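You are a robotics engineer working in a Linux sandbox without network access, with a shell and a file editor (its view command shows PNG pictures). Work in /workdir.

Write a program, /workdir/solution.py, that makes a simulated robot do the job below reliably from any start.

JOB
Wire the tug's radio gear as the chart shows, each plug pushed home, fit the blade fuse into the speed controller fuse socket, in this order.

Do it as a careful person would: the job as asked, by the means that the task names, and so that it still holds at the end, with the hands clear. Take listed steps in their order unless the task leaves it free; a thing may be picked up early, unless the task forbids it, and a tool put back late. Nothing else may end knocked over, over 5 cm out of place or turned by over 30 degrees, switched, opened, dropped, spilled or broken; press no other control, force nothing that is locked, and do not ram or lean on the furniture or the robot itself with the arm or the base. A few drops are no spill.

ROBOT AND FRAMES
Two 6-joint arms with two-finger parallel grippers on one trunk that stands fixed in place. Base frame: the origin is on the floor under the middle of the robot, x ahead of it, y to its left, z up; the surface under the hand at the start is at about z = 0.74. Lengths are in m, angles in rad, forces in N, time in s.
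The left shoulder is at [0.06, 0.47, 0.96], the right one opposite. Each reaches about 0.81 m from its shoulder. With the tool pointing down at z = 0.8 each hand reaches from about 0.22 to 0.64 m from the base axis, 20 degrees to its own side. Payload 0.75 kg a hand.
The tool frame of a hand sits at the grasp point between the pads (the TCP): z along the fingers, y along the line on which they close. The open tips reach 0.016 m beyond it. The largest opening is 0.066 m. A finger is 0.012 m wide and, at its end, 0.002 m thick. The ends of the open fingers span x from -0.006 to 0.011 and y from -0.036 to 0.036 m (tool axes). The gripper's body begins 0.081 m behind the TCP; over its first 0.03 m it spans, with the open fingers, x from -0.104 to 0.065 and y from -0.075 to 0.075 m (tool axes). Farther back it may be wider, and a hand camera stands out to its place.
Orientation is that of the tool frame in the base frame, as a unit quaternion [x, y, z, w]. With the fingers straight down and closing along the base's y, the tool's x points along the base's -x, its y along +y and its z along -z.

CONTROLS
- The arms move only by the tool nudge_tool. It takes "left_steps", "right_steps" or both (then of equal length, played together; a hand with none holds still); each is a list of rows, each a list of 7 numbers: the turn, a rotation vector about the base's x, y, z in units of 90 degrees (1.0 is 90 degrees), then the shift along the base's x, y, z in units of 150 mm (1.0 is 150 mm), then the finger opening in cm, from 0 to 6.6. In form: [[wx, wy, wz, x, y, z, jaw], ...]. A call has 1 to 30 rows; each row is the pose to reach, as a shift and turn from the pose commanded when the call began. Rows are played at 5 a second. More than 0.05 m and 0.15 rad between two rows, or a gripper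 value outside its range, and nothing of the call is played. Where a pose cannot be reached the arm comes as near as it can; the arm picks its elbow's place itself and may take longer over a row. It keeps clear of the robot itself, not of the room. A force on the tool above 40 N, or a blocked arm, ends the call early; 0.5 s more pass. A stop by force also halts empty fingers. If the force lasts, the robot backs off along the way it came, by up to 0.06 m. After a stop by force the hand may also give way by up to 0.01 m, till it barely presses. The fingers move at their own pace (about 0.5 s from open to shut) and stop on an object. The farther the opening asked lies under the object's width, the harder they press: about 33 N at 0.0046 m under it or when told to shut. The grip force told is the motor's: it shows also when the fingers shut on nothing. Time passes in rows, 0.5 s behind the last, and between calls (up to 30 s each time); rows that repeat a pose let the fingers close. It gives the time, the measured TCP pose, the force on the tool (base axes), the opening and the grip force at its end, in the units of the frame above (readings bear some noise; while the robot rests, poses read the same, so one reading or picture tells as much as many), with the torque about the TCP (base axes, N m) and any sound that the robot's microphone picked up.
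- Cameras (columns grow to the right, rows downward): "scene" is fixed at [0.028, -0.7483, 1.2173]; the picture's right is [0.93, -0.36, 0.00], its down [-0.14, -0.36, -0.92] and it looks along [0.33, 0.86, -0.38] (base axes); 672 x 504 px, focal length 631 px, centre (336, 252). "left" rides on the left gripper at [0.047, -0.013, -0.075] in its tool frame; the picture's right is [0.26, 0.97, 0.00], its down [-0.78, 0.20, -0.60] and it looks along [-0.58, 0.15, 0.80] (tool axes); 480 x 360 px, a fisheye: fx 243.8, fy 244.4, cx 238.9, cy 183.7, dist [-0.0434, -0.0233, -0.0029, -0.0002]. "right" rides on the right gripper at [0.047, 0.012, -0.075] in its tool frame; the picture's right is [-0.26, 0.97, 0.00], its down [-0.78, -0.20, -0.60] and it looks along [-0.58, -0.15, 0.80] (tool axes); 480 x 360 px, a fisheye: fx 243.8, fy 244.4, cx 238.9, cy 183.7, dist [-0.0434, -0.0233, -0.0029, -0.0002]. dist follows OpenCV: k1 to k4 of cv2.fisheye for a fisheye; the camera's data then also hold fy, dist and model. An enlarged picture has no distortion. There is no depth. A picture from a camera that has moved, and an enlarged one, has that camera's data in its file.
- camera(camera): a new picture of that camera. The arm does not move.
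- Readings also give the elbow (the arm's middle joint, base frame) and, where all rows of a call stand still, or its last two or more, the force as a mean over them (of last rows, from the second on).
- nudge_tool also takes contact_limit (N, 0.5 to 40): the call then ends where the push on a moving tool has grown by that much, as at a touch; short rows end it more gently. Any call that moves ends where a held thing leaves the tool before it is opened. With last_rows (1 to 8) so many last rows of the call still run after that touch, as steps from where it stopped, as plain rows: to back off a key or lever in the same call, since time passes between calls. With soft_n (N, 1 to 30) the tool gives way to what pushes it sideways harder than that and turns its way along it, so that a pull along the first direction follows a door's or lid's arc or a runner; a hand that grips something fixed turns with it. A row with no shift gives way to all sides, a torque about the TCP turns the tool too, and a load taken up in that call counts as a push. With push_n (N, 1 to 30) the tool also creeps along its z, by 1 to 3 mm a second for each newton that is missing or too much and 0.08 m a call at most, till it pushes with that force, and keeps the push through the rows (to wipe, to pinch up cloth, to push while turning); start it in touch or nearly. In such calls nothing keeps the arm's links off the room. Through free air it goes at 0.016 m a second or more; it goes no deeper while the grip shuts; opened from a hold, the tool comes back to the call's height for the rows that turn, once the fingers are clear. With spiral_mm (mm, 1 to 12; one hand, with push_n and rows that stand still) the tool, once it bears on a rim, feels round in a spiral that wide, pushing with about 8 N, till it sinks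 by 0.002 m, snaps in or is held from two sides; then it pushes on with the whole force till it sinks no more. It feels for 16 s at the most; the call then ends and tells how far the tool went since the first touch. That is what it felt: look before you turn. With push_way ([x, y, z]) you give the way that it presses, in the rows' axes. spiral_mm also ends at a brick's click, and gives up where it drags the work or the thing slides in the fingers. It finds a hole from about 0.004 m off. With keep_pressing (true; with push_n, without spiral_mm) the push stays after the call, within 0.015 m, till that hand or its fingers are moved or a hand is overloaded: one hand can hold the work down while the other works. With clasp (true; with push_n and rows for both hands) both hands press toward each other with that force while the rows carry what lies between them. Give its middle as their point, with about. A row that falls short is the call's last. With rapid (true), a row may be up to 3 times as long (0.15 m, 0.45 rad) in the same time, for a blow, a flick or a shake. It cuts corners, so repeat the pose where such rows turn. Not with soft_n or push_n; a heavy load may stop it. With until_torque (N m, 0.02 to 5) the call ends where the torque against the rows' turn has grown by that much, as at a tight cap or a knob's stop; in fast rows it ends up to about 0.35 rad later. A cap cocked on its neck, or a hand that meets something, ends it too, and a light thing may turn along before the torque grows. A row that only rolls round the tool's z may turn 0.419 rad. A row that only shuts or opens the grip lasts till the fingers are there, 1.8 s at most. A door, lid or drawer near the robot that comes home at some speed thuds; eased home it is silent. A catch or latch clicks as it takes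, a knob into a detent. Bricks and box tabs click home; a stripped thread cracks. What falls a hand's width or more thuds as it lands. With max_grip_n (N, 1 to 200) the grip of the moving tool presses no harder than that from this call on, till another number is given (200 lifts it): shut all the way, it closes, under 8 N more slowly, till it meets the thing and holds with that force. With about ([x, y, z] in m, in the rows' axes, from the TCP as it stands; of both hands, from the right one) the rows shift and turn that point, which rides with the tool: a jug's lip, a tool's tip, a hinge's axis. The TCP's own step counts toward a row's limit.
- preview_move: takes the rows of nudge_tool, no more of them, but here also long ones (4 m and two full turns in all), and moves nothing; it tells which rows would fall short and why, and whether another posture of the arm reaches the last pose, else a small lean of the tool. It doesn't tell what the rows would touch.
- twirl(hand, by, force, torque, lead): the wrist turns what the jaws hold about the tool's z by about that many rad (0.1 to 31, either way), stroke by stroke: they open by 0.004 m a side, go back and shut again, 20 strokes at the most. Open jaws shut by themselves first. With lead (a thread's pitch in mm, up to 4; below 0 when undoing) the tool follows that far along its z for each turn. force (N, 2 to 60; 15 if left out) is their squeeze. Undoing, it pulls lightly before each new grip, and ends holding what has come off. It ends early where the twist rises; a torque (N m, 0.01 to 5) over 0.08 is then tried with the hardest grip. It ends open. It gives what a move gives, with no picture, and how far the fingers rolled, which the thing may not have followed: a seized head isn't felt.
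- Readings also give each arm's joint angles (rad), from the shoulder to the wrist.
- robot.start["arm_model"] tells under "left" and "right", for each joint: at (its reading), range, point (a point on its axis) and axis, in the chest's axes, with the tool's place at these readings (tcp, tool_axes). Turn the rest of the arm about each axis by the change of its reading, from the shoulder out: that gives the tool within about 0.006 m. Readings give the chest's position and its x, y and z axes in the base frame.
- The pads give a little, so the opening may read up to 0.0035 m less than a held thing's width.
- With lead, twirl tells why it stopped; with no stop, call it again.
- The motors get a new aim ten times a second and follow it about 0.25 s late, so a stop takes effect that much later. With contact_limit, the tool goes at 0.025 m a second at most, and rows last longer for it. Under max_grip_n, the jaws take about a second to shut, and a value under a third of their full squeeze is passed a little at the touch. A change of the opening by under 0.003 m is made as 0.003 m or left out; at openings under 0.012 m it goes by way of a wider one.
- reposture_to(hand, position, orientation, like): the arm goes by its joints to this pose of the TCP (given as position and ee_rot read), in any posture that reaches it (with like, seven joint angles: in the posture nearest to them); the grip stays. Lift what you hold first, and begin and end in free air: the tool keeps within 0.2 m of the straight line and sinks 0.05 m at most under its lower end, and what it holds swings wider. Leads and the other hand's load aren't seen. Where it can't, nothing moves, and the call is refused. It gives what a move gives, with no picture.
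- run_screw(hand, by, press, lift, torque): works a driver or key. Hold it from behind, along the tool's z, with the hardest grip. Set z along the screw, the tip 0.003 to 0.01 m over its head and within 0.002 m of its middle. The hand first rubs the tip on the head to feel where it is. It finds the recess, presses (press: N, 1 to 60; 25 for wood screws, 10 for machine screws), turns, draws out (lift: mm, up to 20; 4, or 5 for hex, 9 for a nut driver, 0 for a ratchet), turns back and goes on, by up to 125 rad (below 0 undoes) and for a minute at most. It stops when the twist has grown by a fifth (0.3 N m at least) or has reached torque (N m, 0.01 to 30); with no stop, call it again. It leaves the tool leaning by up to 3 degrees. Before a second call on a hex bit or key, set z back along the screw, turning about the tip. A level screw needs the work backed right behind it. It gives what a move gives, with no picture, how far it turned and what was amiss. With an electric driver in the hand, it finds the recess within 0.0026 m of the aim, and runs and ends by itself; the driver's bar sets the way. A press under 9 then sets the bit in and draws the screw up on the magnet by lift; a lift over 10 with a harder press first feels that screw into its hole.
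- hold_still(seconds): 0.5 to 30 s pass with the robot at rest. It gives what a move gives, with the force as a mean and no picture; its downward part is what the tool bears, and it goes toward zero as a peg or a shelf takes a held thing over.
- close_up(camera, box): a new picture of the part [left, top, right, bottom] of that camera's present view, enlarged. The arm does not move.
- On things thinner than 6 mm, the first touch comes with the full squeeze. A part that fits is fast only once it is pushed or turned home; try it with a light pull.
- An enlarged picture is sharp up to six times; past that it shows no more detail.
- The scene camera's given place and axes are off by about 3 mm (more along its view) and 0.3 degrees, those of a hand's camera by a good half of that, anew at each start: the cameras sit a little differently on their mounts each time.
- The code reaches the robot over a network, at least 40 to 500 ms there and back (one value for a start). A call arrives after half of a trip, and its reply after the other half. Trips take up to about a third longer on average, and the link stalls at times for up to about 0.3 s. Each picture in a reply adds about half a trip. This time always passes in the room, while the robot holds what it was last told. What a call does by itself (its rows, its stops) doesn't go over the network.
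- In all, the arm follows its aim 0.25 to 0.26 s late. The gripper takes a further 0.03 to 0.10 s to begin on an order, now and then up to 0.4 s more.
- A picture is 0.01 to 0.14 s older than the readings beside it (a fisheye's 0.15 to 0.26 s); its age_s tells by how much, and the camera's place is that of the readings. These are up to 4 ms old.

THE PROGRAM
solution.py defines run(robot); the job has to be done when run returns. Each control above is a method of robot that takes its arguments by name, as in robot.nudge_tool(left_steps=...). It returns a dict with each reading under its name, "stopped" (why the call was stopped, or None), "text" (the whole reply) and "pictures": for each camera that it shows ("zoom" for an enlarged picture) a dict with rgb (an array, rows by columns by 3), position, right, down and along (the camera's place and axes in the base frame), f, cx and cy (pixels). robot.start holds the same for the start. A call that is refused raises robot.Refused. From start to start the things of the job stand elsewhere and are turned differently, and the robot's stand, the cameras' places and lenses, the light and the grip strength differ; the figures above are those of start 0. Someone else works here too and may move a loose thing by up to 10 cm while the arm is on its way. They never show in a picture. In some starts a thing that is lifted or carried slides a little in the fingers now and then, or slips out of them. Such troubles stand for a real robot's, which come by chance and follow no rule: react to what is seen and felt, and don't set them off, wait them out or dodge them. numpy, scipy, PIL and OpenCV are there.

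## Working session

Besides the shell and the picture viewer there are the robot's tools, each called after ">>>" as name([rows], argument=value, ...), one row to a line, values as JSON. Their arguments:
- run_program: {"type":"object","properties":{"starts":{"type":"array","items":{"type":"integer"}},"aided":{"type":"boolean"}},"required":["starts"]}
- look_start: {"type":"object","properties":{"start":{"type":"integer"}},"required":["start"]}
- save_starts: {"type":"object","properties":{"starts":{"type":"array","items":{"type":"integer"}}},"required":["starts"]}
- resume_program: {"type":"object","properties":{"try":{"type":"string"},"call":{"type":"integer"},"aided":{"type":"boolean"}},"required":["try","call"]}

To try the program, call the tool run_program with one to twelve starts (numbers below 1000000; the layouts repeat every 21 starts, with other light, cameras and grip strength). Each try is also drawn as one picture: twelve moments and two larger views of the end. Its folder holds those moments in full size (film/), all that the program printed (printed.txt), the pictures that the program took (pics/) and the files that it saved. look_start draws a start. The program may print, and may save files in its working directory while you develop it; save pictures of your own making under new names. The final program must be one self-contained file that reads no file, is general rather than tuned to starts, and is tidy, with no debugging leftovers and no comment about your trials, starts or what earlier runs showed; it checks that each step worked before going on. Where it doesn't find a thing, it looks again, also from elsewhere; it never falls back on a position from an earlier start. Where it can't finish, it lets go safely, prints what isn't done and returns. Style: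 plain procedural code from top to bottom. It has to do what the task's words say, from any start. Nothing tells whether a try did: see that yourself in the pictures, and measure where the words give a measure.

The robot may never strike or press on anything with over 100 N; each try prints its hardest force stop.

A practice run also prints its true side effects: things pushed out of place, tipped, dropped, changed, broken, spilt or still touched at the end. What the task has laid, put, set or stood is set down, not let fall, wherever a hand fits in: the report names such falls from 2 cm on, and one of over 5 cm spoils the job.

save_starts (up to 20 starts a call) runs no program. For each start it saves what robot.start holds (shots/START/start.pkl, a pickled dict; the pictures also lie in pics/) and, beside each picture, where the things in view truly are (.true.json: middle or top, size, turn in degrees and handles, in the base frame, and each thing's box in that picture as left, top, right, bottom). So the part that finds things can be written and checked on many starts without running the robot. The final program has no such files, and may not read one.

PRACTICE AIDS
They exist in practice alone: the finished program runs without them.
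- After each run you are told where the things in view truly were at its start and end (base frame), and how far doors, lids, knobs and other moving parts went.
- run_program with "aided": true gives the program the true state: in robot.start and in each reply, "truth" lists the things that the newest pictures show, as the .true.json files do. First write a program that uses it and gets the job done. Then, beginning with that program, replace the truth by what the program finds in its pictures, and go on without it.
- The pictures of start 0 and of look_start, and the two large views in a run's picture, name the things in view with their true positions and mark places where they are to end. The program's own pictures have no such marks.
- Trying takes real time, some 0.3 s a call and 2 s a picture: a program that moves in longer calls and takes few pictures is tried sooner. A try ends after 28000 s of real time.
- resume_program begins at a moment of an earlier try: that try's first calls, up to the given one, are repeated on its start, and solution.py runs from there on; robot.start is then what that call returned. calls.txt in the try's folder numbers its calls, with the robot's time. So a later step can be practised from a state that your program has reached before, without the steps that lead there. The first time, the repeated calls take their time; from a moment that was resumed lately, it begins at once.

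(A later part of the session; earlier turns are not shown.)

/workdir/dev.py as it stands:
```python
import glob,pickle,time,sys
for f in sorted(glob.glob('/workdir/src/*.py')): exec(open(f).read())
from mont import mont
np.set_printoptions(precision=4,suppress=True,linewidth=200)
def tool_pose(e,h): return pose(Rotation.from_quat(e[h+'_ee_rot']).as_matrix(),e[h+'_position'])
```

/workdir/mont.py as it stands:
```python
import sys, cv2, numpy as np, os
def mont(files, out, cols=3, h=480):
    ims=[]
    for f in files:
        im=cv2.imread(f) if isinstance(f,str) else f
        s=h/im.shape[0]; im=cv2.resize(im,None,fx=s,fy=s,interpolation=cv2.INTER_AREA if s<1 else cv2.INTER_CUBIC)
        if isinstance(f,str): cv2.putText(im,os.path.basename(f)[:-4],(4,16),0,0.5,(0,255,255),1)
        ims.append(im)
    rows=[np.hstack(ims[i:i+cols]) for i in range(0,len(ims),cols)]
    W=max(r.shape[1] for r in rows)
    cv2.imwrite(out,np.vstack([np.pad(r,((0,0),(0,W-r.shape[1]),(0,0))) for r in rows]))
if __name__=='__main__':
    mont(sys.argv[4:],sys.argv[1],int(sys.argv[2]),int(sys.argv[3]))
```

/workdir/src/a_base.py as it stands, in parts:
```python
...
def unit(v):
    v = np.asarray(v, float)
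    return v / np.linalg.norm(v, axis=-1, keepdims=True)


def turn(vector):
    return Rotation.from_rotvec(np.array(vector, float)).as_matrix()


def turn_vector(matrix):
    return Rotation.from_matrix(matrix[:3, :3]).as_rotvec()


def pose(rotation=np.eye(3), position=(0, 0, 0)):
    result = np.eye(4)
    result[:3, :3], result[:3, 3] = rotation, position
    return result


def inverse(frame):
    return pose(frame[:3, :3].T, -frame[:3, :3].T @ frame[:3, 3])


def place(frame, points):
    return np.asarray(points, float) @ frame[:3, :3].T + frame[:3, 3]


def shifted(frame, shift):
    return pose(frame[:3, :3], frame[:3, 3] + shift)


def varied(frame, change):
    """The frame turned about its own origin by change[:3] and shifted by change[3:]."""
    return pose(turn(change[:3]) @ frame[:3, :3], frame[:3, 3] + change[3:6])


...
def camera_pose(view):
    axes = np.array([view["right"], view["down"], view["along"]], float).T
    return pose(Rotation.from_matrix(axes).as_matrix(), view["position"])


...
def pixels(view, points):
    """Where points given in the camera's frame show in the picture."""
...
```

```bash
cd /workdir && cat > t2.py <<'EOF'
from dev import *
L=pickle.load(open('runs/005_start1/log.pkl','rb')); st=L[0]
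J=[0,1,3,4,5,6]
def model(st,h):
    m=st['arm_model'][h]; return dict(at=np.array(m['at'])[J],pt=np.array(m['point'])[J]+st['chest position'],ax=unit(np.array(m['axis'])[J]),tool=pose(Rotation.from_matrix(np.array(m['tool_axes']).T).as_matrix(),np.array(m['tcp'])+st['chest position']))
def fk(m,q):
    T=np.eye(4); ax=[];pt=[]
    for a,p,d in zip(m['ax'],m['pt'],q-m['at']):
        ax.append(T[:3,:3]@a); pt.append(place(T,p)); R=turn(a*d); T=T@pose(R,p-R@p)
    T=T@m['tool']; ax=np.array(ax); return T,np.r_[np.cross(ax,T[:3,3]-pt).T,ax.T]
def ik(m,T,q):
    for _ in range(10):
        F,Jm=fk(m,q); q=q+np.linalg.solve(Jm,np.r_[T[:3,3]-F[:3,3],turn_vector(T@inverse(F))])
    return q
if __name__=='__main__':
  for h,rng in (('left',range(1,60)),('right',range(97,157))):
    m=model(st,h); qp=None
    for i in rng:
        e=L[i]; q=np.array(e[h+'_joint angles'])[J]; F,Jm=fk(m,q); T=tool_pose(e,h)
        Tc=pose(Rotation.from_quat(e['cmd'][h][1]).as_matrix(),e['cmd'][h][0]); qc=ik(m,Tc,q)
        tau=Jm.T@np.r_[e[h+'_ft_force'],e[h+'_torque']]
        if h=='left' or i%3==0: print(i,e['name'][0],'%.0f'%e['time_s'],((Tc[:3,3]-[0.45,0.2 if h=='left' else -0.04,0.84])/MM).round().astype(int),((T[:3,3]-[0.45,0.2 if h=='left' else -0.04,0.84])/MM).round(1),'dq',((qc-q)*1000).round().astype(int),'tau',tau.round(1), *(['fk',((F-T)[:3,3]/MM).round(1)] if i%20==1 else []))
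EOF
python3 t2.py | tr -s ' '
```

```text
1 m 3 [0 0 0] [-5.3 6.1 -1.1] dq [ 3 15 -28 -5 5 6] tau [-0.7 0.6 3.4 0.2 2.1 0.1] fk [-0.4 -0.5 -0.1]
2 m 4 [-30 0 0] [-32.7 4.4 -12.7] dq [ 3 -26 -5 3 2 -1] tau [ 0.3 0.3 -3.3 -0.2 -1.8 0. ]
3 m 5 [0 0 0] [-5.5 2.6 -1.4] dq [ -5 13 -28 11 12 -10] tau [-0.5 0.1 3.2 0.2 1.7 -0. ]
4 s 6 [0 0 0] [-5. 2.3 -1.5] dq [ -4 11 -24 9 12 -10] tau [-0.2 -0.1 2.8 0.2 1.4 -0. ]
5 s 9 [0 0 0] [-4.7 2.4 -1.3] dq [ -4 10 -23 9 12 -10] tau [-0.5 0.5 2.7 0.1 1.4 -0. ]
6 m 10 [3 0 0] [-2. 2.9 -0.8] dq [ -2 12 -25 9 11 -7] tau [-0.5 1.3 4.3 0.3 2. -0. ]
7 m 11 [6 0 0] [ 1.7 2.6 -1.3] dq [ -2 9 -24 9 11 -5] tau [-0.1 0.7 3.7 0.3 1.8 -0. ]
8 m 12 [9 0 0] [ 3.8 2.1 -0.9] dq [ -4 12 -25 9 11 -8] tau [-0.1 0.6 3.8 0.3 1.9 -0.1]
9 m 12 [6 0 0] [ 3.9 2. -0.9] dq [ 0 6 -15 6 7 0] tau [-0.2 -1. -0.1 -0. 0.2 0. ]
10 m 13 [3 0 0] [ 1.9 2. -2.2] dq [ 1 0 -7 3 4 0] tau [-0.1 -1.7 -2.6 -0.2 -0.9 0.1]
11 m 14 [0 0 0] [-1.4 2.9 -4.9] dq [ 2 -6 -7 4 1 1] tau [-0. -1. -2.4 -0.2 -1. 0. ]
12 m 15 [-3 0 0] [-5.1 2.7 -7. ] dq [ 1 -12 -6 4 2 -2] tau [ 0.4 -0.8 -3. -0.1 -1.5 0. ]
13 m 16 [-6 0 0] [ -9. 3.8 -10.3] dq [ 0 -18 -8 4 1 -1] tau [-0.3 -0.2 -3. -0.3 -1.5 0.1]
14 m 17 [-9 0 0] [-12. 3.9 -12.6] dq [ 2 -24 -6 3 2 0] tau [ 0.6 0.2 -3.5 -0.1 -1.9 0. ]
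15 m 18 [-12 0 0] [-15.6 4. -13.9] dq [ 1 -27 -6 4 2 -2] tau [ 0.6 0.6 -3.5 -0.1 -2. 0.1]
16 m 19 [-15 0 0] [-18.3 4.2 -14.1] dq [ 1 -28 -5 4 4 -1] tau [ 0.8 0.6 -3.1 -0.1 -1.9 0. ]
17 m 20 [-18 0 0] [-21.2 4.2 -13.3] dq [ 1 -25 -5 3 1 -1] tau [ 0.2 0.6 -3.5 -0.2 -2. 0.1]
18 m 21 [-24 0 0] [-27.3 4.2 -12.9] dq [ 0 -25 -6 5 1 -2] tau [ 0.4 0.2 -3.6 -0.2 -2. 0.1]
19 m 22 [-30 0 0] [-32.9 3.9 -13.2] dq [ 2 -27 -6 5 4 -3] tau [ 0.3 0.8 -2.9 -0.1 -1.7 0.1]
20 s 23 [-30 0 0] [-33.5 4. -12.2] dq [ 0 -24 -8 5 4 -3] tau [ 0.3 0.9 -3. -0.2 -1.9 0. ]
21 s 29 [-30 0 0] [-34.1 4. -11.7] dq [ 0 -20 -10 6 4 -3] tau [ 0.1 0.8 -1.8 -0.1 -1.2 0. ] fk [ 0.3 -0.1 0.4]
22 m 30 [ 0 -30 0] [ -3.8 -25.1 -1.7] dq [ 0 14 -29 9 14 -10] tau [-1.2 0.4 3.3 -0. 1.9 -0. ]
23 m 31 [0 0 0] [ -4.6 2.6 -14.2] dq [ -4 -27 -5 9 1 -8] tau [ 1. 0.8 -3. -0.1 -1.9 -0. ]
24 s 32 [0 0 0] [ -4.6 3.1 -14.1] dq [ -4 -27 -7 9 3 -8] tau [ 0.9 0.5 -2.9 -0.1 -1.8 -0.1]
25 s 35 [0 0 0] [ -4.7 3.4 -13.8] dq [ -4 -25 -9 7 3 -8] tau [ 0.9 0.9 -2.3 -0.1 -1.5 -0. ]
26 m 36 [0 3 0] [ -4.7 5.4 -14.7] dq [ -5 -29 -6 7 3 -8] tau [ 0.6 0.7 -3.1 -0.2 -1.9 -0. ]
27 m 37 [0 6 0] [ -4.8 8.4 -14.4] dq [ -4 -28 -7 9 2 -8] tau [ 0.7 0.8 -3. -0.2 -1.8 -0. ]
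28 m 38 [0 9 0] [ -4.8 11.3 -14.4] dq [ -4 -28 -7 7 2 -7] tau [ 0.9 0.5 -3.4 -0.2 -2. -0. ]
29 m 39 [0 6 0] [ -4.9 11.3 -14.3] dq [ 1 -21 -16 7 7 -3] tau [ 0.1 1.1 -1.4 -0.2 -1.1 -0.1]
30 m 40 [0 3 0] [ -6.6 9.2 -13.6] dq [ 0 -16 -23 7 10 0] tau [-0.4 2.7 2.8 0.1 0.7 -0.1]
31 m 40 [0 0 0] [ -5.8 6.2 -11.7] dq [ 2 -11 -24 7 12 -1] tau [-0.5 2. 2.8 0.1 0.9 -0. ]
32 m 41 [ 0 -3 0] [-4.9 2.3 -8.5] dq [ 1 -6 -21 7 10 -1] tau [-0.1 1.6 2.9 0.2 1.1 -0.1]
33 m 42 [ 0 -6 0] [-5.2 -1.4 -6.9] dq [ 0 -1 -25 7 12 -4] tau [-0.3 1.6 3.4 0.3 1.4 -0. ]
34 m 43 [ 0 -9 0] [-4.8 -4.5 -4.8] dq [ 0 4 -25 7 12 -4] tau [-0.4 1.2 3.4 0.3 1.6 -0. ]
35 m 44 [ 0 -12 0] [-3.6 -8.3 -1.8] dq [ 1 10 -25 7 12 -3] tau [-1. 0.5 3.4 0.1 1.8 -0. ]
36 m 45 [ 0 -15 0] [ -3.2 -10.7 -1.7] dq [ 1 9 -23 7 11 -1] tau [-0.7 0.5 3.5 0.2 1.8 -0. ]
37 m 46 [ 0 -18 0] [ -2.9 -13.9 -1.4] dq [ 2 9 -22 7 9 0] tau [-0.4 0.4 3.4 0.2 1.7 -0. ]
38 m 47 [ 0 -24 0] [ -2.8 -20.2 -1.7] dq [ 2 8 -22 7 12 -1] tau [-0.8 0.8 3.9 0.1 2.1 -0.1]
39 m 48 [ 0 -30 0] [ -3.2 -26. -1.6] dq [ 1 9 -22 7 12 -1] tau [-0.5 0.3 3.4 0.2 1.8 -0. ]
40 s 49 [ 0 -30 0] [ -2.9 -26.5 -1.4] dq [ 0 9 -21 7 10 -1] tau [-0.9 0.4 3.3 0.1 1.9 -0. ]
41 s 55 [ 0 -30 0] [ -2.3 -27.4 -1.5] dq [ 0 7 -17 7 9 -1] tau [-0.2 -0.4 1.5 0.1 0.9 -0. ] fk [0.4 0.1 0.6]
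42 m 56 [ 0 0 -30] [ -1.6 -0.1 -26.4] dq [-4 12 -7 4 0 -2] tau [ 0.5 -2.5 -2.1 -0. -0.5 0. ]
43 m 58 [0 0 0] [ -7.7 6.1 -18.1] dq [ -2 -25 -23 9 12 -8] tau [-0.1 3.4 2.5 0.2 0.3 -0.1]
44 s 59 [0 0 0] [ -7.5 5.9 -17.3] dq [ -2 -25 -23 9 10 -8] tau [-0.1 3.2 1.9 0.2 0. -0. ]
45 s 61 [0 0 0] [ -6.8 5.4 -16.3] dq [ -2 -24 -21 9 10 -8] tau [-0.1 2.4 1.2 0.1 -0.1 0. ]
46 m 62 [0 0 3] [ -7.4 5.7 -15. ] dq [ -2 -26 -22 9 9 -8] tau [0.1 3.6 2.5 0.3 0.2 0. ]
47 m 63 [0 0 6] [ -7.2 5.5 -11.7] dq [ -2 -27 -21 9 10 -5] tau [-0.2 3. 2. 0.1 0.2 -0. ]
48 m 64 [0 0 9] [-7.3 5.7 -8.9] dq [ -2 -25 -24 9 12 -9] tau [-0.2 3. 2. 0.2 0.2 -0. ]
49 m 65 [0 0 6] [-7. 5.5 -8.5] dq [ -2 -20 -19 6 5 -4] tau [ 0.6 1.7 0.5 0.3 -0.1 0.1]
50 m 66 [0 0 3] [-5.9 4.4 -7.8] dq [ -2 -14 -17 3 2 -1] tau [ 0.5 0.9 0.1 0.2 -0. 0. ]
51 m 67 [0 0 0] [-5. 3.6 -7.5] dq [ -2 -8 -14 4 1 1] tau [-0.2 0.4 0.2 0.1 0.2 0.1]
52 m 68 [ 0 0 -3] [-3.5 2.5 -6.9] dq [ -2 -2 -12 3 3 1] tau [ 0.2 -0.5 -0.5 0.1 -0. 0.1]
53 m 68 [ 0 0 -6] [-2.5 1.7 -6.6] dq [ -2 4 -10 4 0 -2] tau [-0.1 -1.2 -1.2 -0.1 -0.1 0. ]
54 m 69 [ 0 0 -9] [-1.4 0.7 -6.4] dq [ -2 10 -10 3 4 -3] tau [-0. -1.9 -1.9 -0.1 -0.4 0.1]
55 m 70 [ 0 0 -12] [-1.4 0.5 -9.5] dq [-2 11 -9 4 3 -1] tau [ 0.4 -2.5 -2.4 -0.1 -0.5 0.1]
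56 m 71 [ 0 0 -15] [ -1.5 0.9 -12.5] dq [ -2 12 -10 5 4 -2] tau [ 0.1 -2.3 -2.1 -0.2 -0.4 0. ]
57 m 72 [ 0 0 -18] [ -1.8 0.8 -16.2] dq [ -2 9 -10 4 2 -3] tau [-0.2 -1.4 -0.8 -0.1 0.1 0. ]
58 m 73 [ 0 0 -24] [ -0.5 0.3 -21.3] dq [-2 8 -7 5 1 -3] tau [ 0.2 -2.5 -2.1 -0.1 -0.4 0.1]
59 m 74 [ 0 0 -30] [ -1.1 1.1 -26.9] dq [-2 12 -9 6 1 -5] tau [-0.3 -2.4 -2.2 -0.3 -0.4 0. ]
99 m 119 [-30 0 0] [-32.4 -6.3 -13.6] dq [ 6 -12 -22 -12 10 17] tau [ 1.2 -0.2 -4.3 -0.1 -3.1 0. ]
102 s 124 [0 0 0] [-3.7 -2.6 4. ] dq [ 2 32 -42 -8 23 9] tau [-0.3 0.5 3.1 0.2 2.1 -0. ]
105 m 127 [9 0 0] [ 3.8 -3.3 4.2] dq [ 1 35 -51 -7 24 5] tau [-0.7 1.8 4.8 0.3 3.1 -0. ]
108 m 130 [0 0 0] [-1.8 -4.5 -2.1] dq [ 7 14 -30 -12 16 16] tau [ 0.6 -1.2 -2.9 -0.1 -1.8 0. ]
111 m 132 [-9 0 0] [-12.1 -6.6 -12.8] dq [ 8 -4 -31 -11 15 14] tau [ 0.9 -1. -4.7 -0.2 -3.2 -0. ]
114 m 135 [-18 0 0] [-21.1 -7.4 -14.8] dq [ 7 -9 -30 -10 15 14] tau [ 0.9 -0.6 -4.6 -0.2 -3.2 0. ]
117 s 138 [-30 0 0] [-33.5 -6.8 -13.2] dq [ 6 -8 -29 -11 13 14] tau [ 0.7 0.1 -3.7 -0.2 -2.8 -0. ]
120 m 146 [0 0 0] [-2.8 -5.9 3.4] dq [ 6 35 -55 -6 28 12] tau [-1.2 1.9 5. 0.1 3.1 -0.1]
123 m 151 [0 3 0] [-2.1 -2.9 3.9] dq [ 7 34 -52 -7 26 12] tau [-1.2 1.6 4.7 0.1 3.1 -0.1]
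126 m 154 [0 6 0] [-1.9 2.8 3.1] dq [ 4 26 -36 -9 20 13] tau [-0. -2.5 -3. -0.5 -1.4 -0. ]
129 m 157 [ 0 -3 0] [ -5.5 -8.3 -12.5] dq [ 3 -2 -36 -11 19 12] tau [ 1.4 -0.8 -4.3 -0. -3.1 0. ]
132 m 159 [ 0 -12 0] [ -6.3 -16.7 -14.8] dq [ 0 -8 -30 -12 14 10] tau [ 0.8 -0.5 -4.6 -0.2 -3.3 0.1]
135 m 162 [ 0 -24 0] [ -5.9 -28.4 -14.3] dq [ 2 -10 -28 -13 13 10] tau [ 1.2 -0.4 -4.4 -0. -3. 0.1]
138 s 170 [ 0 -30 0] [ -6. -35.2 -12.1] dq [ 2 -5 -32 -12 16 9] tau [ 0.7 0.5 -2.4 0. -1.8 0. ]
141 s 174 [0 0 0] [ -5.2 -8.8 -18.4] dq [ 6 -7 -46 -6 24 7] tau [-0.1 3.1 1.5 0.1 -0.2 -0. ] fk [ 0.2 -0.5 0.1]
144 m 178 [0 0 6] [ -5.6 -9. -13.9] dq [ 6 -8 -48 -8 25 7] tau [ 0.2 3.4 1.7 0.3 -0.1 -0. ]
147 m 181 [0 0 3] [-5. -7.4 -8.7] dq [ 6 3 -42 -11 15 13] tau [ 0.1 1.4 0.1 0.1 -0.3 -0. ]
150 m 184 [ 0 0 -6] [-3.1 -4.4 -8.1] dq [ 4 15 -34 -13 17 14] tau [ 0. -1.7 -2.8 -0.3 -1.5 0. ]
153 m 186 [ 0 0 -15] [-2.1 -2.8 -9.5] dq [ 4 28 -34 -12 17 15] tau [ 0.1 -2.4 -2.2 -0.2 -0.7 0.1]
156 m 189 [ 0 0 -30] [ -1.6 -2.5 -21.3] dq [ 4 35 -37 -10 17 13] tau [ 0.6 -2.3 -2.2 -0. -0.7 0.1]
```

```bash
cd /workdir && cat > src/c_arm.py <<'EOF'


# ---------------------------------------------------------------- the arms
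# Each joint rests within a dead band of its aim. Rows lead the joints by half
# of that band, and a move ends with the aim back in the band's middle.

TOOL_ON_WRIST = np.array([[0, 0, 1], [0, 1, 0], [-1, 0, 0]], float)
DEAD_BAND = np.array([3.0, 19.5, 10.5, 2.5, 5.5, 3.5]) * 0.001
JOINTS = [0, 1, 3, 4, 5, 6]


def make_arm(start, hand):
    model = start["arm_model"][hand]
    shoulder, elbow, wrist = np.array(model["point"])[[1, 3, 5]]
    arm = {"hand": hand, "side": -1 if hand == "left" else 1,
           "shoulder": shoulder + start["chest position"], "limits": np.array(model["range"])[JOINTS],
           "lengths": np.linalg.norm([elbow - shoulder, wrist - elbow, model["tcp"] - wrist], axis=1),
           "bend": np.arctan2(np.hypot(*(elbow - shoulder)[:2]), (elbow - shoulder)[2]) - model["at"][1],
           "band": DEAD_BAND.copy(), "lead": np.zeros(6), "way": np.zeros(6),
           "jaw": min(start[hand + "_opening"], 0.066)}
    take_readings(arm, start)
    return arm


def take_readings(arm, reply):
    hand = arm["hand"]
    arm["tool"] = pose(Rotation.from_quat(reply[hand + "_ee_rot"]).as_matrix(), reply[hand + "_position"])
    arm["opening"] = reply[hand + "_opening"]
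    read = np.array(reply[hand + "_joint angles"])[JOINTS]
    solved = joints_for(arm, arm["tool"], margin=-0.1)
    arm["joints"] = solved if solved is not None and abs(solved - read).max() < 0.01 else read


def tool_for(arm, joints):
    side, (upper, fore, hand) = arm["side"], arm["lengths"]
    base = turn(Z * side * joints[0])
    forearm = base @ turn(Y * (joints[1] + joints[2] - np.pi / 2))
    tool = forearm @ turn(X * side * joints[3]) @ turn(Y * joints[4]) @ turn(X * side * joints[5]) @ TOOL_ON_WRIST
    return pose(tool, arm["shoulder"] + base @ turn(Y * (joints[1] + arm["bend"])) @ Z * upper
                + forearm[:, 0] * fore + tool[:, 2] * hand)


def joints_for(arm, tool, margin=0.06):
    """The elbow-up joint angles for a tool pose, or None if it is out of reach."""
    side, (upper, fore, hand) = arm["side"], arm["lengths"]
    wrist = tool[:3, 3] - hand * tool[:3, 2] - arm["shoulder"]
    span = np.linalg.norm(wrist)
    if not 0.1 < span < upper + fore - 1e-4:
        return None
    bearing = np.arctan2(wrist[1], wrist[0])
    slope = np.arccos(wrist[2] / span) - np.arccos((span ** 2 + upper ** 2 - fore ** 2) / (2 * span * upper))
    fold = np.arccos((span ** 2 - upper ** 2 - fore ** 2) / (2 * upper * fore))
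    rest = (turn(Z * bearing) @ turn(Y * (slope + fold - np.pi / 2))).T @ tool[:3, :3] @ TOOL_ON_WRIST.T
    joints = np.array([side * bearing, slope - arm["bend"], fold + arm["bend"],
                       side * np.arctan2(rest[1, 0], -rest[2, 0]), np.arccos(np.clip(rest[0, 0], -1, 1)),
                       side * np.arctan2(rest[0, 1], rest[0, 2])])
    if (joints < arm["limits"][:, 0] + margin).any() or (joints > arm["limits"][:, 1] - margin).any():
        return None
    return joints


def line_to(arm, goal, step=0.025, start=None):
    """Joint angles along a straight line of the TCP to the goal, or None if a part is out of reach."""
    first = arm["joints"] if start is None else start
    last = joints_for(arm, goal, margin=0.01)
    if last is None:
        return None
    here = tool_for(arm, first)
    count = int(np.ceil(max(np.linalg.norm(goal[:3, 3] - here[:3, 3]) / step, abs(last - first).max() / (4.5 * step), 1)))
    swing = turn_vector(goal @ inverse(here))
    small = np.linalg.norm(swing) < 0.5 and abs(last - first).max() < 1.5
    path = []
    for share in np.arange(1, count + 1) / count:
        blend = first + share * (last - first)
        rotation = turn(share * swing) @ here[:3, :3] if small else tool_for(arm, blend)[:3, :3]
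        joints = joints_for(arm, pose(rotation, here[:3, 3] + share * (goal[:3, 3] - here[:3, 3])), margin=0)
        path.append(joints if joints is not None and abs(joints - blend).max() < 1 else blend)
    return path


def play(robot, arm, aims, **options):
    """Send joint aims as rows of poses, in as many calls as they need."""
    origin = tool_for(arm, arm["joints"] + arm["lead"])
    poses, last = [], origin
    for aim in aims:
        goal = tool_for(arm, aim)
        change = np.r_[turn_vector(goal @ inverse(last)), goal[:3, 3] - last[:3, 3]]
        count = int(max(np.linalg.norm(change[:3]) / 0.145, np.linalg.norm(change[3:]) / 0.048)) + 1
        poses += [varied(last, change * (k + 1) / count) for k in range(count)]
        last = goal
    for first in range(0, len(poses), 20):
        part = poses[first:] if len(poses) - first <= 20 else poses[first:first + 20]
        rows = [[*(turn_vector(p @ inverse(origin)) / (np.pi / 2)), *((p[:3, 3] - origin[:3, 3]) / 0.15),
                 100 * arm["jaw"]] for p in part]
        reply = robot.nudge_tool(**{arm["hand"] + "_steps": np.array(rows).tolist()}, **options)
        origin = part[-1]
        if reply["stopped"]:
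            break
    take_readings(arm, reply)
    return reply


def follow(robot, arm, path, learn=True, **options):
    """Move along a path of joint angles and come to rest at its end."""
    before = arm["joints"]
    aims, lead, last = [], arm["lead"], before
    for joints in path:
        way = np.sign(joints - last) * (abs(joints - last) > 0.0003)
        wanted = np.where(way != 0, way * arm["band"], lead)
        if not aims and abs(wanted - lead).max() > 0.004:
            aims.append(last + wanted)
        aims.append(joints + wanted)
        lead, last = wanted, joints
    reply = play(robot, arm, aims + [aims[-1]] * 3 + [last], **options)
    arm["lead"] = np.zeros(6)
    if reply["stopped"]:
        arm["way"] = np.zeros(6)
        return reply
    short = way * (last - arm["joints"])
    if learn and abs(last - before).max() < 0.1:
        reversed_ = way * arm["way"] < 0
        arm["band"] = np.clip(arm["band"] + 0.4 * short * reversed_, 0.5 * DEAD_BAND, 1.7 * DEAD_BAND)
    stuck = (way != 0) & (abs(arm["joints"] - before) < 0.0003) & (abs(last - before) < 0.02)
    arm["way"] = np.where(way != 0, way, arm["way"])
    return reply


def move_to(robot, arm, goal, step=0.025, **options):
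    path = line_to(arm, goal, step)
    if path is None:
        raise RuntimeError("a pose is out of the " + arm["hand"] + " arm's reach")
    return follow(robot, arm, path, **options)


def settle_at(robot, arm, goal, within=0.7 * MM, step=0.025):
    for _ in range(4):
        reply = move_to(robot, arm, goal, step)
        if reply["stopped"] or np.linalg.norm(goal[:3, 3] - arm["tool"][:3, 3]) < within:
            break
    return reply


def set_jaw(robot, arm, opening, **options):
    arm["jaw"] = opening
    return play(robot, arm, [arm["joints"] + arm["lead"]] * 3, **options)


def hand_axes(heading, pitch=0.0, roll=0.0):
    """Tool axes with the hand camera looking along a heading, the fingers pitched toward it."""
    return turn(Z * heading) @ turn(X * roll) @ turn(-Y * pitch) @ np.diag([-1.0, 1.0, -1.0])
EOF
cat > xlog.py <<'EOF'


import pickle, time, sys, traceback
LOG = []
class Rec:
    def __init__(s, robot):
        s._r = robot; s.start = robot.start; s.Refused = robot.Refused
        LOG.append(dict(robot.start, name='start', kw={}, n=0))
    def __getattr__(s, name):
        def call(**kw):
            r = getattr(s._r, name)(**kw)
            LOG.append(dict(r, name=name, kw=kw, n=len(LOG)))
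            if 'left_position' in r:
                extra = [l for l in r['text'].split('\n') if not l.startswith(('left_', 'right_', 'time_s', 'chest', 'left joints', 'right joints'))]
                if extra or r['stopped']: note('   <%d> %s %s' % (len(LOG) - 1, r['stopped'], extra))
            return r
        return call
NOTES = []
def note(*a):
    NOTES.append('[%d] ' % (len(LOG) - 1) + ' '.join(str(np.round(x, 4)) if isinstance(x, (np.ndarray, float)) else str(x) for x in a))
np.set_printoptions(precision=4, suppress=True, linewidth=200)
def run(robot):
    t = time.time()
    try:
        main(Rec(robot))
    except Exception:
        NOTES.append(traceback.format_exc()); print(traceback.format_exc()[-600:])
    NOTES.append('real %.0f s' % (time.time() - t))
    open('notes.txt', 'w').write('\n'.join(NOTES) + '\n')
    pickle.dump(LOG, open('log.pkl', 'wb'))
EOF
cat > x1.py <<'EOF'
def zoom_at(robot, cam, view, P, half):
    c=pixels(view,place(inverse(camera_pose(view)),P)); w=view['f']*half/np.linalg.norm(np.array(view['position'])-P)
    H,W=view['rgb'].shape[:2]; a=0.75 if cam=='scene' else 1
    return robot.close_up(camera=cam,box=[int(max(0,c[0]-w)),int(max(0,c[1]-a*w)),int(min(W,c[0]+w)),int(min(H,c[1]+a*w))])['pictures']['zoom']
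def main(robot):
    st=robot.start; L=make_arm(st,'left'); R=make_arm(st,'right'); sc=st['pictures']['scene']
    note(L['lengths'],L['bend'],tool_for(L,L['joints'])-L['tool'])
    move_to(robot,R,pose(hand_axes(0),[0.25,-0.25,1.0]))
    for head in (0,np.pi/2):
        settle_at(robot,L,pose(hand_axes(head),[0.38,0.12,0.82]))
        for jaw in (0.066,0.015):
            set_jaw(robot,L,jaw); v=robot.camera(camera='left')['pictures']['left']
            if head==0: robot.close_up(camera='left',box=[120,60,360,300])
            zoom_at(robot,'scene',sc,np.array([0.38,0.12,0.87]),0.15)
            zoom_at(robot,'scene',sc,np.array([0.38,0.12,0.83]),0.06)
    set_jaw(robot,L,0.066)
    for P,head in (([0.345,0.21,0.744],31*DEG),([0.407,0.292,0.747],14*DEG),([0.282,0.101,0.746],7*DEG)):
        P=np.array(P); settle_at(robot,L,pose(hand_axes(head),P+[0.03*np.cos(head),0.03*np.sin(head),0.03]))
        v=robot.camera(camera='left')['pictures']['left']; zoom_at(robot,'left',v,P,0.034)
    rng=np.random.default_rng(0)
    for arm,p0 in ((L,[0.48,0.2,0.84]),(R,[0.48,-0.06,0.84])):
        G=pose(hand_axes(0,20*DEG),p0); move_to(robot,arm,G); note('gross',(arm['tool']-G)[:3,3]/MM)
        for k in range(24):
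            d=rng.normal(size=3)*(0.006,0.002,0.0007)[k//8]
            g=shifted(arm['tool'],d); move_to(robot,arm,g)
            note(d.round(4)/MM,'err',((arm['tool']-g)[:3,3]/MM).round(1),'band',(arm['band']*1000).round(1))
        move_to(robot,arm,pose(hand_axes(0),[0.25,-0.25*arm['side'],1.0]))
EOF
cat > build.sh <<'EOF'
cd /workdir; cat src/*.py $1 xlog.py > solution.py; python3 -c "import solution"
EOF
bash build.sh x1.py
```

```text
(no output)
```

>>> run_program(starts=[0], aided=true)

```text
start 0: the program ran to its end; ended at 169 s after 96 calls; force stops 0; side effects: none; picture: runs/006_start0/film.png
truly, at the start (base frame, m): red lead middle [0.445, 0.166, 0.743]; red plug middle [0.407, 0.292, 0.747], turned 14.0 degrees; red plug middle [0.483, 0.04, 0.747], turned -3.0 degrees; yellow lead middle [0.265, 0.017, 0.743]; yellow plug middle [0.269, 0.199, 0.747], turned -8.0 degrees; yellow plug middle [0.261, -0.164, 0.747], turned -5.0 degrees; blue lead middle [0.448, -0.134, 0.743]; blue plug middle [0.421, 0.013, 0.746], turned -169.0 degrees; blue plug middle [0.474, -0.28, 0.746], turned 10.0 degrees; green lead middle [0.304, -0.076, 0.743]; green plug middle [0.282, 0.101, 0.746], turned 7.0 degrees; green plug middle [0.327, -0.254, 0.746], turned -172.0 degrees; blade fuse middle [0.345, 0.21, 0.744], turned 31.0 degrees; propeller nozzle middle [0.315, -0.41, 0.758], turned -90.0 degrees; new propeller middle [0.455, -0.4, 0.757], turned -90.0 degrees
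truly, at the end (base frame, m): red lead middle [0.445, 0.166, 0.743]; red plug middle [0.407, 0.292, 0.747], turned 14.0 degrees; red plug middle [0.483, 0.04, 0.747], turned -3.0 degrees; yellow lead middle [0.265, 0.017, 0.743]; yellow plug middle [0.269, 0.199, 0.747], turned -8.0 degrees; yellow plug middle [0.261, -0.164, 0.747], turned -5.0 degrees; blue lead middle [0.448, -0.134, 0.743]; blue plug middle [0.421, 0.013, 0.746], turned -169.0 degrees; blue plug middle [0.474, -0.28, 0.746], turned 10.0 degrees; green lead middle [0.304, -0.076, 0.743]; green plug middle [0.282, 0.101, 0.746], turned 7.0 degrees; green plug middle [0.327, -0.254, 0.746], turned -172.0 degrees; blade fuse middle [0.345, 0.21, 0.744], turned 31.0 degrees; propeller nozzle middle [0.315, -0.41, 0.758], turned -90.0 degrees; new propeller middle [0.455, -0.4, 0.757], turned -90.0 degrees; spinner nut middle [0.285, -0.54, 0.752], turned -90.0 degrees
```

```bash
cd /workdir && cut -c1-110 runs/006_start0/notes.txt | tr -s ' '; python3 mont.py tmp/a.png 4 460 $(ls runs/006_start0/pics/*_zoom.png)
```

```text
[0] [0.3058 0.3 0.1997] 0.1961 [[ 0. -0. 0. 0.]
 [-0. -0. -0. -0.]
 [-0. -0. 0. 0.]
 [ 0. 0. 0. 0.]]
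[45] gross [-1.3 -1.1 -2.9]
[46] [ 0.8 -0.8 3.8] err [ 1.1 -1.5 0.2] band [ 2.8 17.4 6.6 1.2 2.8 2.4]
[47] [ 0.6 -3.2 2.2] err [-0. 0.7 0.3] band [ 2.8 17.8 6.6 1.2 2.8 1.8]
[48] [ 7.8 5.7 -4.2] err [ 0.1 -0.6 -0.2] band [ 2.4 17.8 6.6 1.2 2.8 1.8]
[49] [-7.6 -3.7 0.2] err [-0.5 0.3 -0.3] band [ 1.8 17.9 6.3 1.2 2.8 1.8]
[50] [-14. -1.3 -7.5] err [0.8 0.8 1. ] band [ 1.8 17.9 6.3 1.2 2.8 1.8]
[51] [-4.4 -3.3 -1.9] err [-1. -0.5 -0.8] band [ 1.8 17.9 6.3 1.2 2.8 1.8]
[52] [ 2.5 6.3 -0.8] err [ 0.2 -0.2 0.6] band [ 2.2 17.9 6.3 1.6 2.8 3.4]
[53] [ 8.2 -4. 2.1] err [-1.5 -0.1 -0.1] band [ 2.2 19.3 9.2 1.6 4.6 3.4]
[54] [ 1.8 0.2 -1.5] err [ 1.2 -1.2 0.1] band [ 2.2 19.3 9.2 1.6 5.7 3.4]
[55] [-1.8 -0.9 0.4] err [ 0.4 1.4 -0.3] band [ 3.4 19. 8.2 1.6 6.6 3.6]
[56] [-2. -0.4 -0.3] err [ 0.4 -0.4 -0.3] band [ 3.4 19. 8.2 1.6 5.8 3.6]
[57] [1.1 0.4 0.7] err [-0.7 1.5 -0. ] band [ 2.5 19. 7.6 1.2 2.8 1.8]
[58] [-1.3 -0.3 1.6] err [-0.8 -0.9 0. ] band [ 1.5 19. 6.1 1.2 2.8 1.8]
[59] [ 3. -2.5 3. ] err [-0.4 -0.2 0.5] band [ 1.5 20.1 7.3 1.2 2.8 1.8]
[60] [2.7 1.6 0.5] err [ 0.1 -0.2 -1.7] band [ 1.8 20.1 7.3 1.2 2.8 1.8]
[61] [-0.6 2.9 3.9] err [ 1.2 -0.3 1.9] band [ 1.8 19.5 8.9 1.2 2.8 1.8]
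[62] [1.3 0.9 0.3] err [ 0.2 0.7 -0.8] band [ 1.8 19.1 9.1 1.2 2.8 1.8]
[63] [-0.8 -0. 0.5] err [ 0.6 0.4 -0.4] band [ 2.1 19.6 9.2 1.2 2.8 2.5]
[64] [-0.9 0.3 0.3] err [ 0. -0.1 0.5] band [ 2.1 19.6 9.2 1.2 2.8 2.5]
[65] [ 0.5 -0.8 -0.5] err [-0.5 -0.4 -0.1] band [ 2.1 18.9 8. 1.2 2.8 2.5]
[66] [-0.3 -0.8 1.2] err [0.5 0.3 0.6] band [ 2.1 18.5 8. 1.2 2.8 2.5]
[67] [-0.3 0.2 -0.2] err [ 0.3 0.4 -0. ] band [ 2.1 18.5 8.3 1.2 3.4 2.5]
[68] [1.1 0.9 0.4] err [-1.5 -0.9 -0.3] band [ 3.2 18.5 10.2 1.2 4.9 3.1]
[69] [-1.5 0. 0.5] err [ 0.4 -0.8 -1.5] band [ 3.4 18.5 10.5 2.4 2.8 3.7]
[71] gross [ -2.6 -1.2 -12. ]
[72] [ 6. -3.7 10.9] err [ 0.5 -0.7 -3.3] band [ 3. 22.9 10.5 1.2 5.5 1.8]
[73] [-7.9 -4. 5.6] err [-1.1 0.4 1.6] band [ 2.3 22.9 5.8 1.2 2.8 1.8]
[74] [ 0.3 12. 1.1] err [ 0.2 -0.8 -0.7] band [ 2.3 20.3 5.2 1.2 2.8 1.8]
[75] [-3.8 -2.3 -6.5] err [1.2 0.1 1.2] band [ 2.3 18.8 5.2 1.2 2.8 1.8]
[76] [-7.7 3.8 3.5] err [-0.4 -0.6 -2.2] band [ 2.3 18.8 5.2 1.2 2.8 1.8]
[77] [ 7.8 -4.5 10.1] err [0.6 1.2 0.6] band [ 2.1 18.8 5.2 1.2 2.8 1.8]
[78] [-1.7 9.4 -2.6] err [ 0.4 -0.1 2.2] band [ 1.6 21.3 5.2 1.2 2.8 1.8]
[79] [-4.4 1.5 6.2] err [ 0. -0.9 -2.7] band [ 1.6 21. 5.2 1.2 2.8 1.8]
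[80] [ 0.3 -1.2 -2.7] err [-1.1 0.3 0.5] band [ 2.3 20.5 5.2 2. 6.4 1.8]
[81] [-2.8 1. 2. ] err [ 1.1 -0.1 0.4] band [ 3.2 20.7 5.2 2. 6.5 1.8]
[82] [-0.3 -2.1 1.7] err [-0.1 1.6 -0.8] band [ 3.8 20.7 5.2 2. 6.5 2.1]
[83] [-2.6 -1.4 1.2] err [-0.1 0.3 2.4] band [ 3. 20.7 5.2 2. 6.5 3. ]
[84] [-4.5 0.8 -1.2] err [-0.2 -0.7 -0.7] band [ 3. 20.7 5.2 2. 6.5 3. ]
[85] [ 0.2 -0.2 0.4] err [ 0.1 -0.1 0.8] band [ 2.8 20.7 5.2 2. 4.2 1.8]
[86] [ 1.4 -1.5 2.8] err [-0.1 -0.5 -0.5] band [ 2.8 20.7 5.2 3.6 4.2 1.8]
[87] [1.5 1.7 2.3] err [0.1 0.8 1.5] band [ 2.8 21.4 5.2 3.6 4.2 1.8]
[88] [0.6 0.6 0.1] err [-0.6 -0.5 -2.2] band [ 2.8 21.4 5.2 3.6 4.2 1.8]
[89] [-1. -0.1 -0.5] err [0.5 0.6 0.2] band [ 2.5 20.9 5.2 1.9 2.8 2.6]
[90] [-1. 0.2 -0.4] err [ 0.2 -0.4 0.6] band [ 2.5 20.9 5.2 1.9 2.8 2.6]
[91] [-0.7 -0.7 0.2] err [ 0.6 -0.8 -1.2] band [ 2.5 20.9 5.2 1.9 2.8 2.6]
[92] [ 0.3 0.9 -0. ] err [-1.7 0.2 -0.2] band [ 2.5 21.8 7. 1.2 2.8 1.8]
[93] [0.7 1. 0.8] err [ 0.5 -0.2 1.3] band [ 2.5 21.8 7. 1.2 2.8 1.8]
[94] [-1.7 0.9 0.2] err [ 0.2 0.8 -0. ] band [ 2.5 22.2 7.5 2.2 2.8 1.8]
[95] [0.3 0.3 0.3] err [0.6 0.3 1.6] band [ 2.5 21.7 5.2 3. 2.8 1.8]
real 96 s
```

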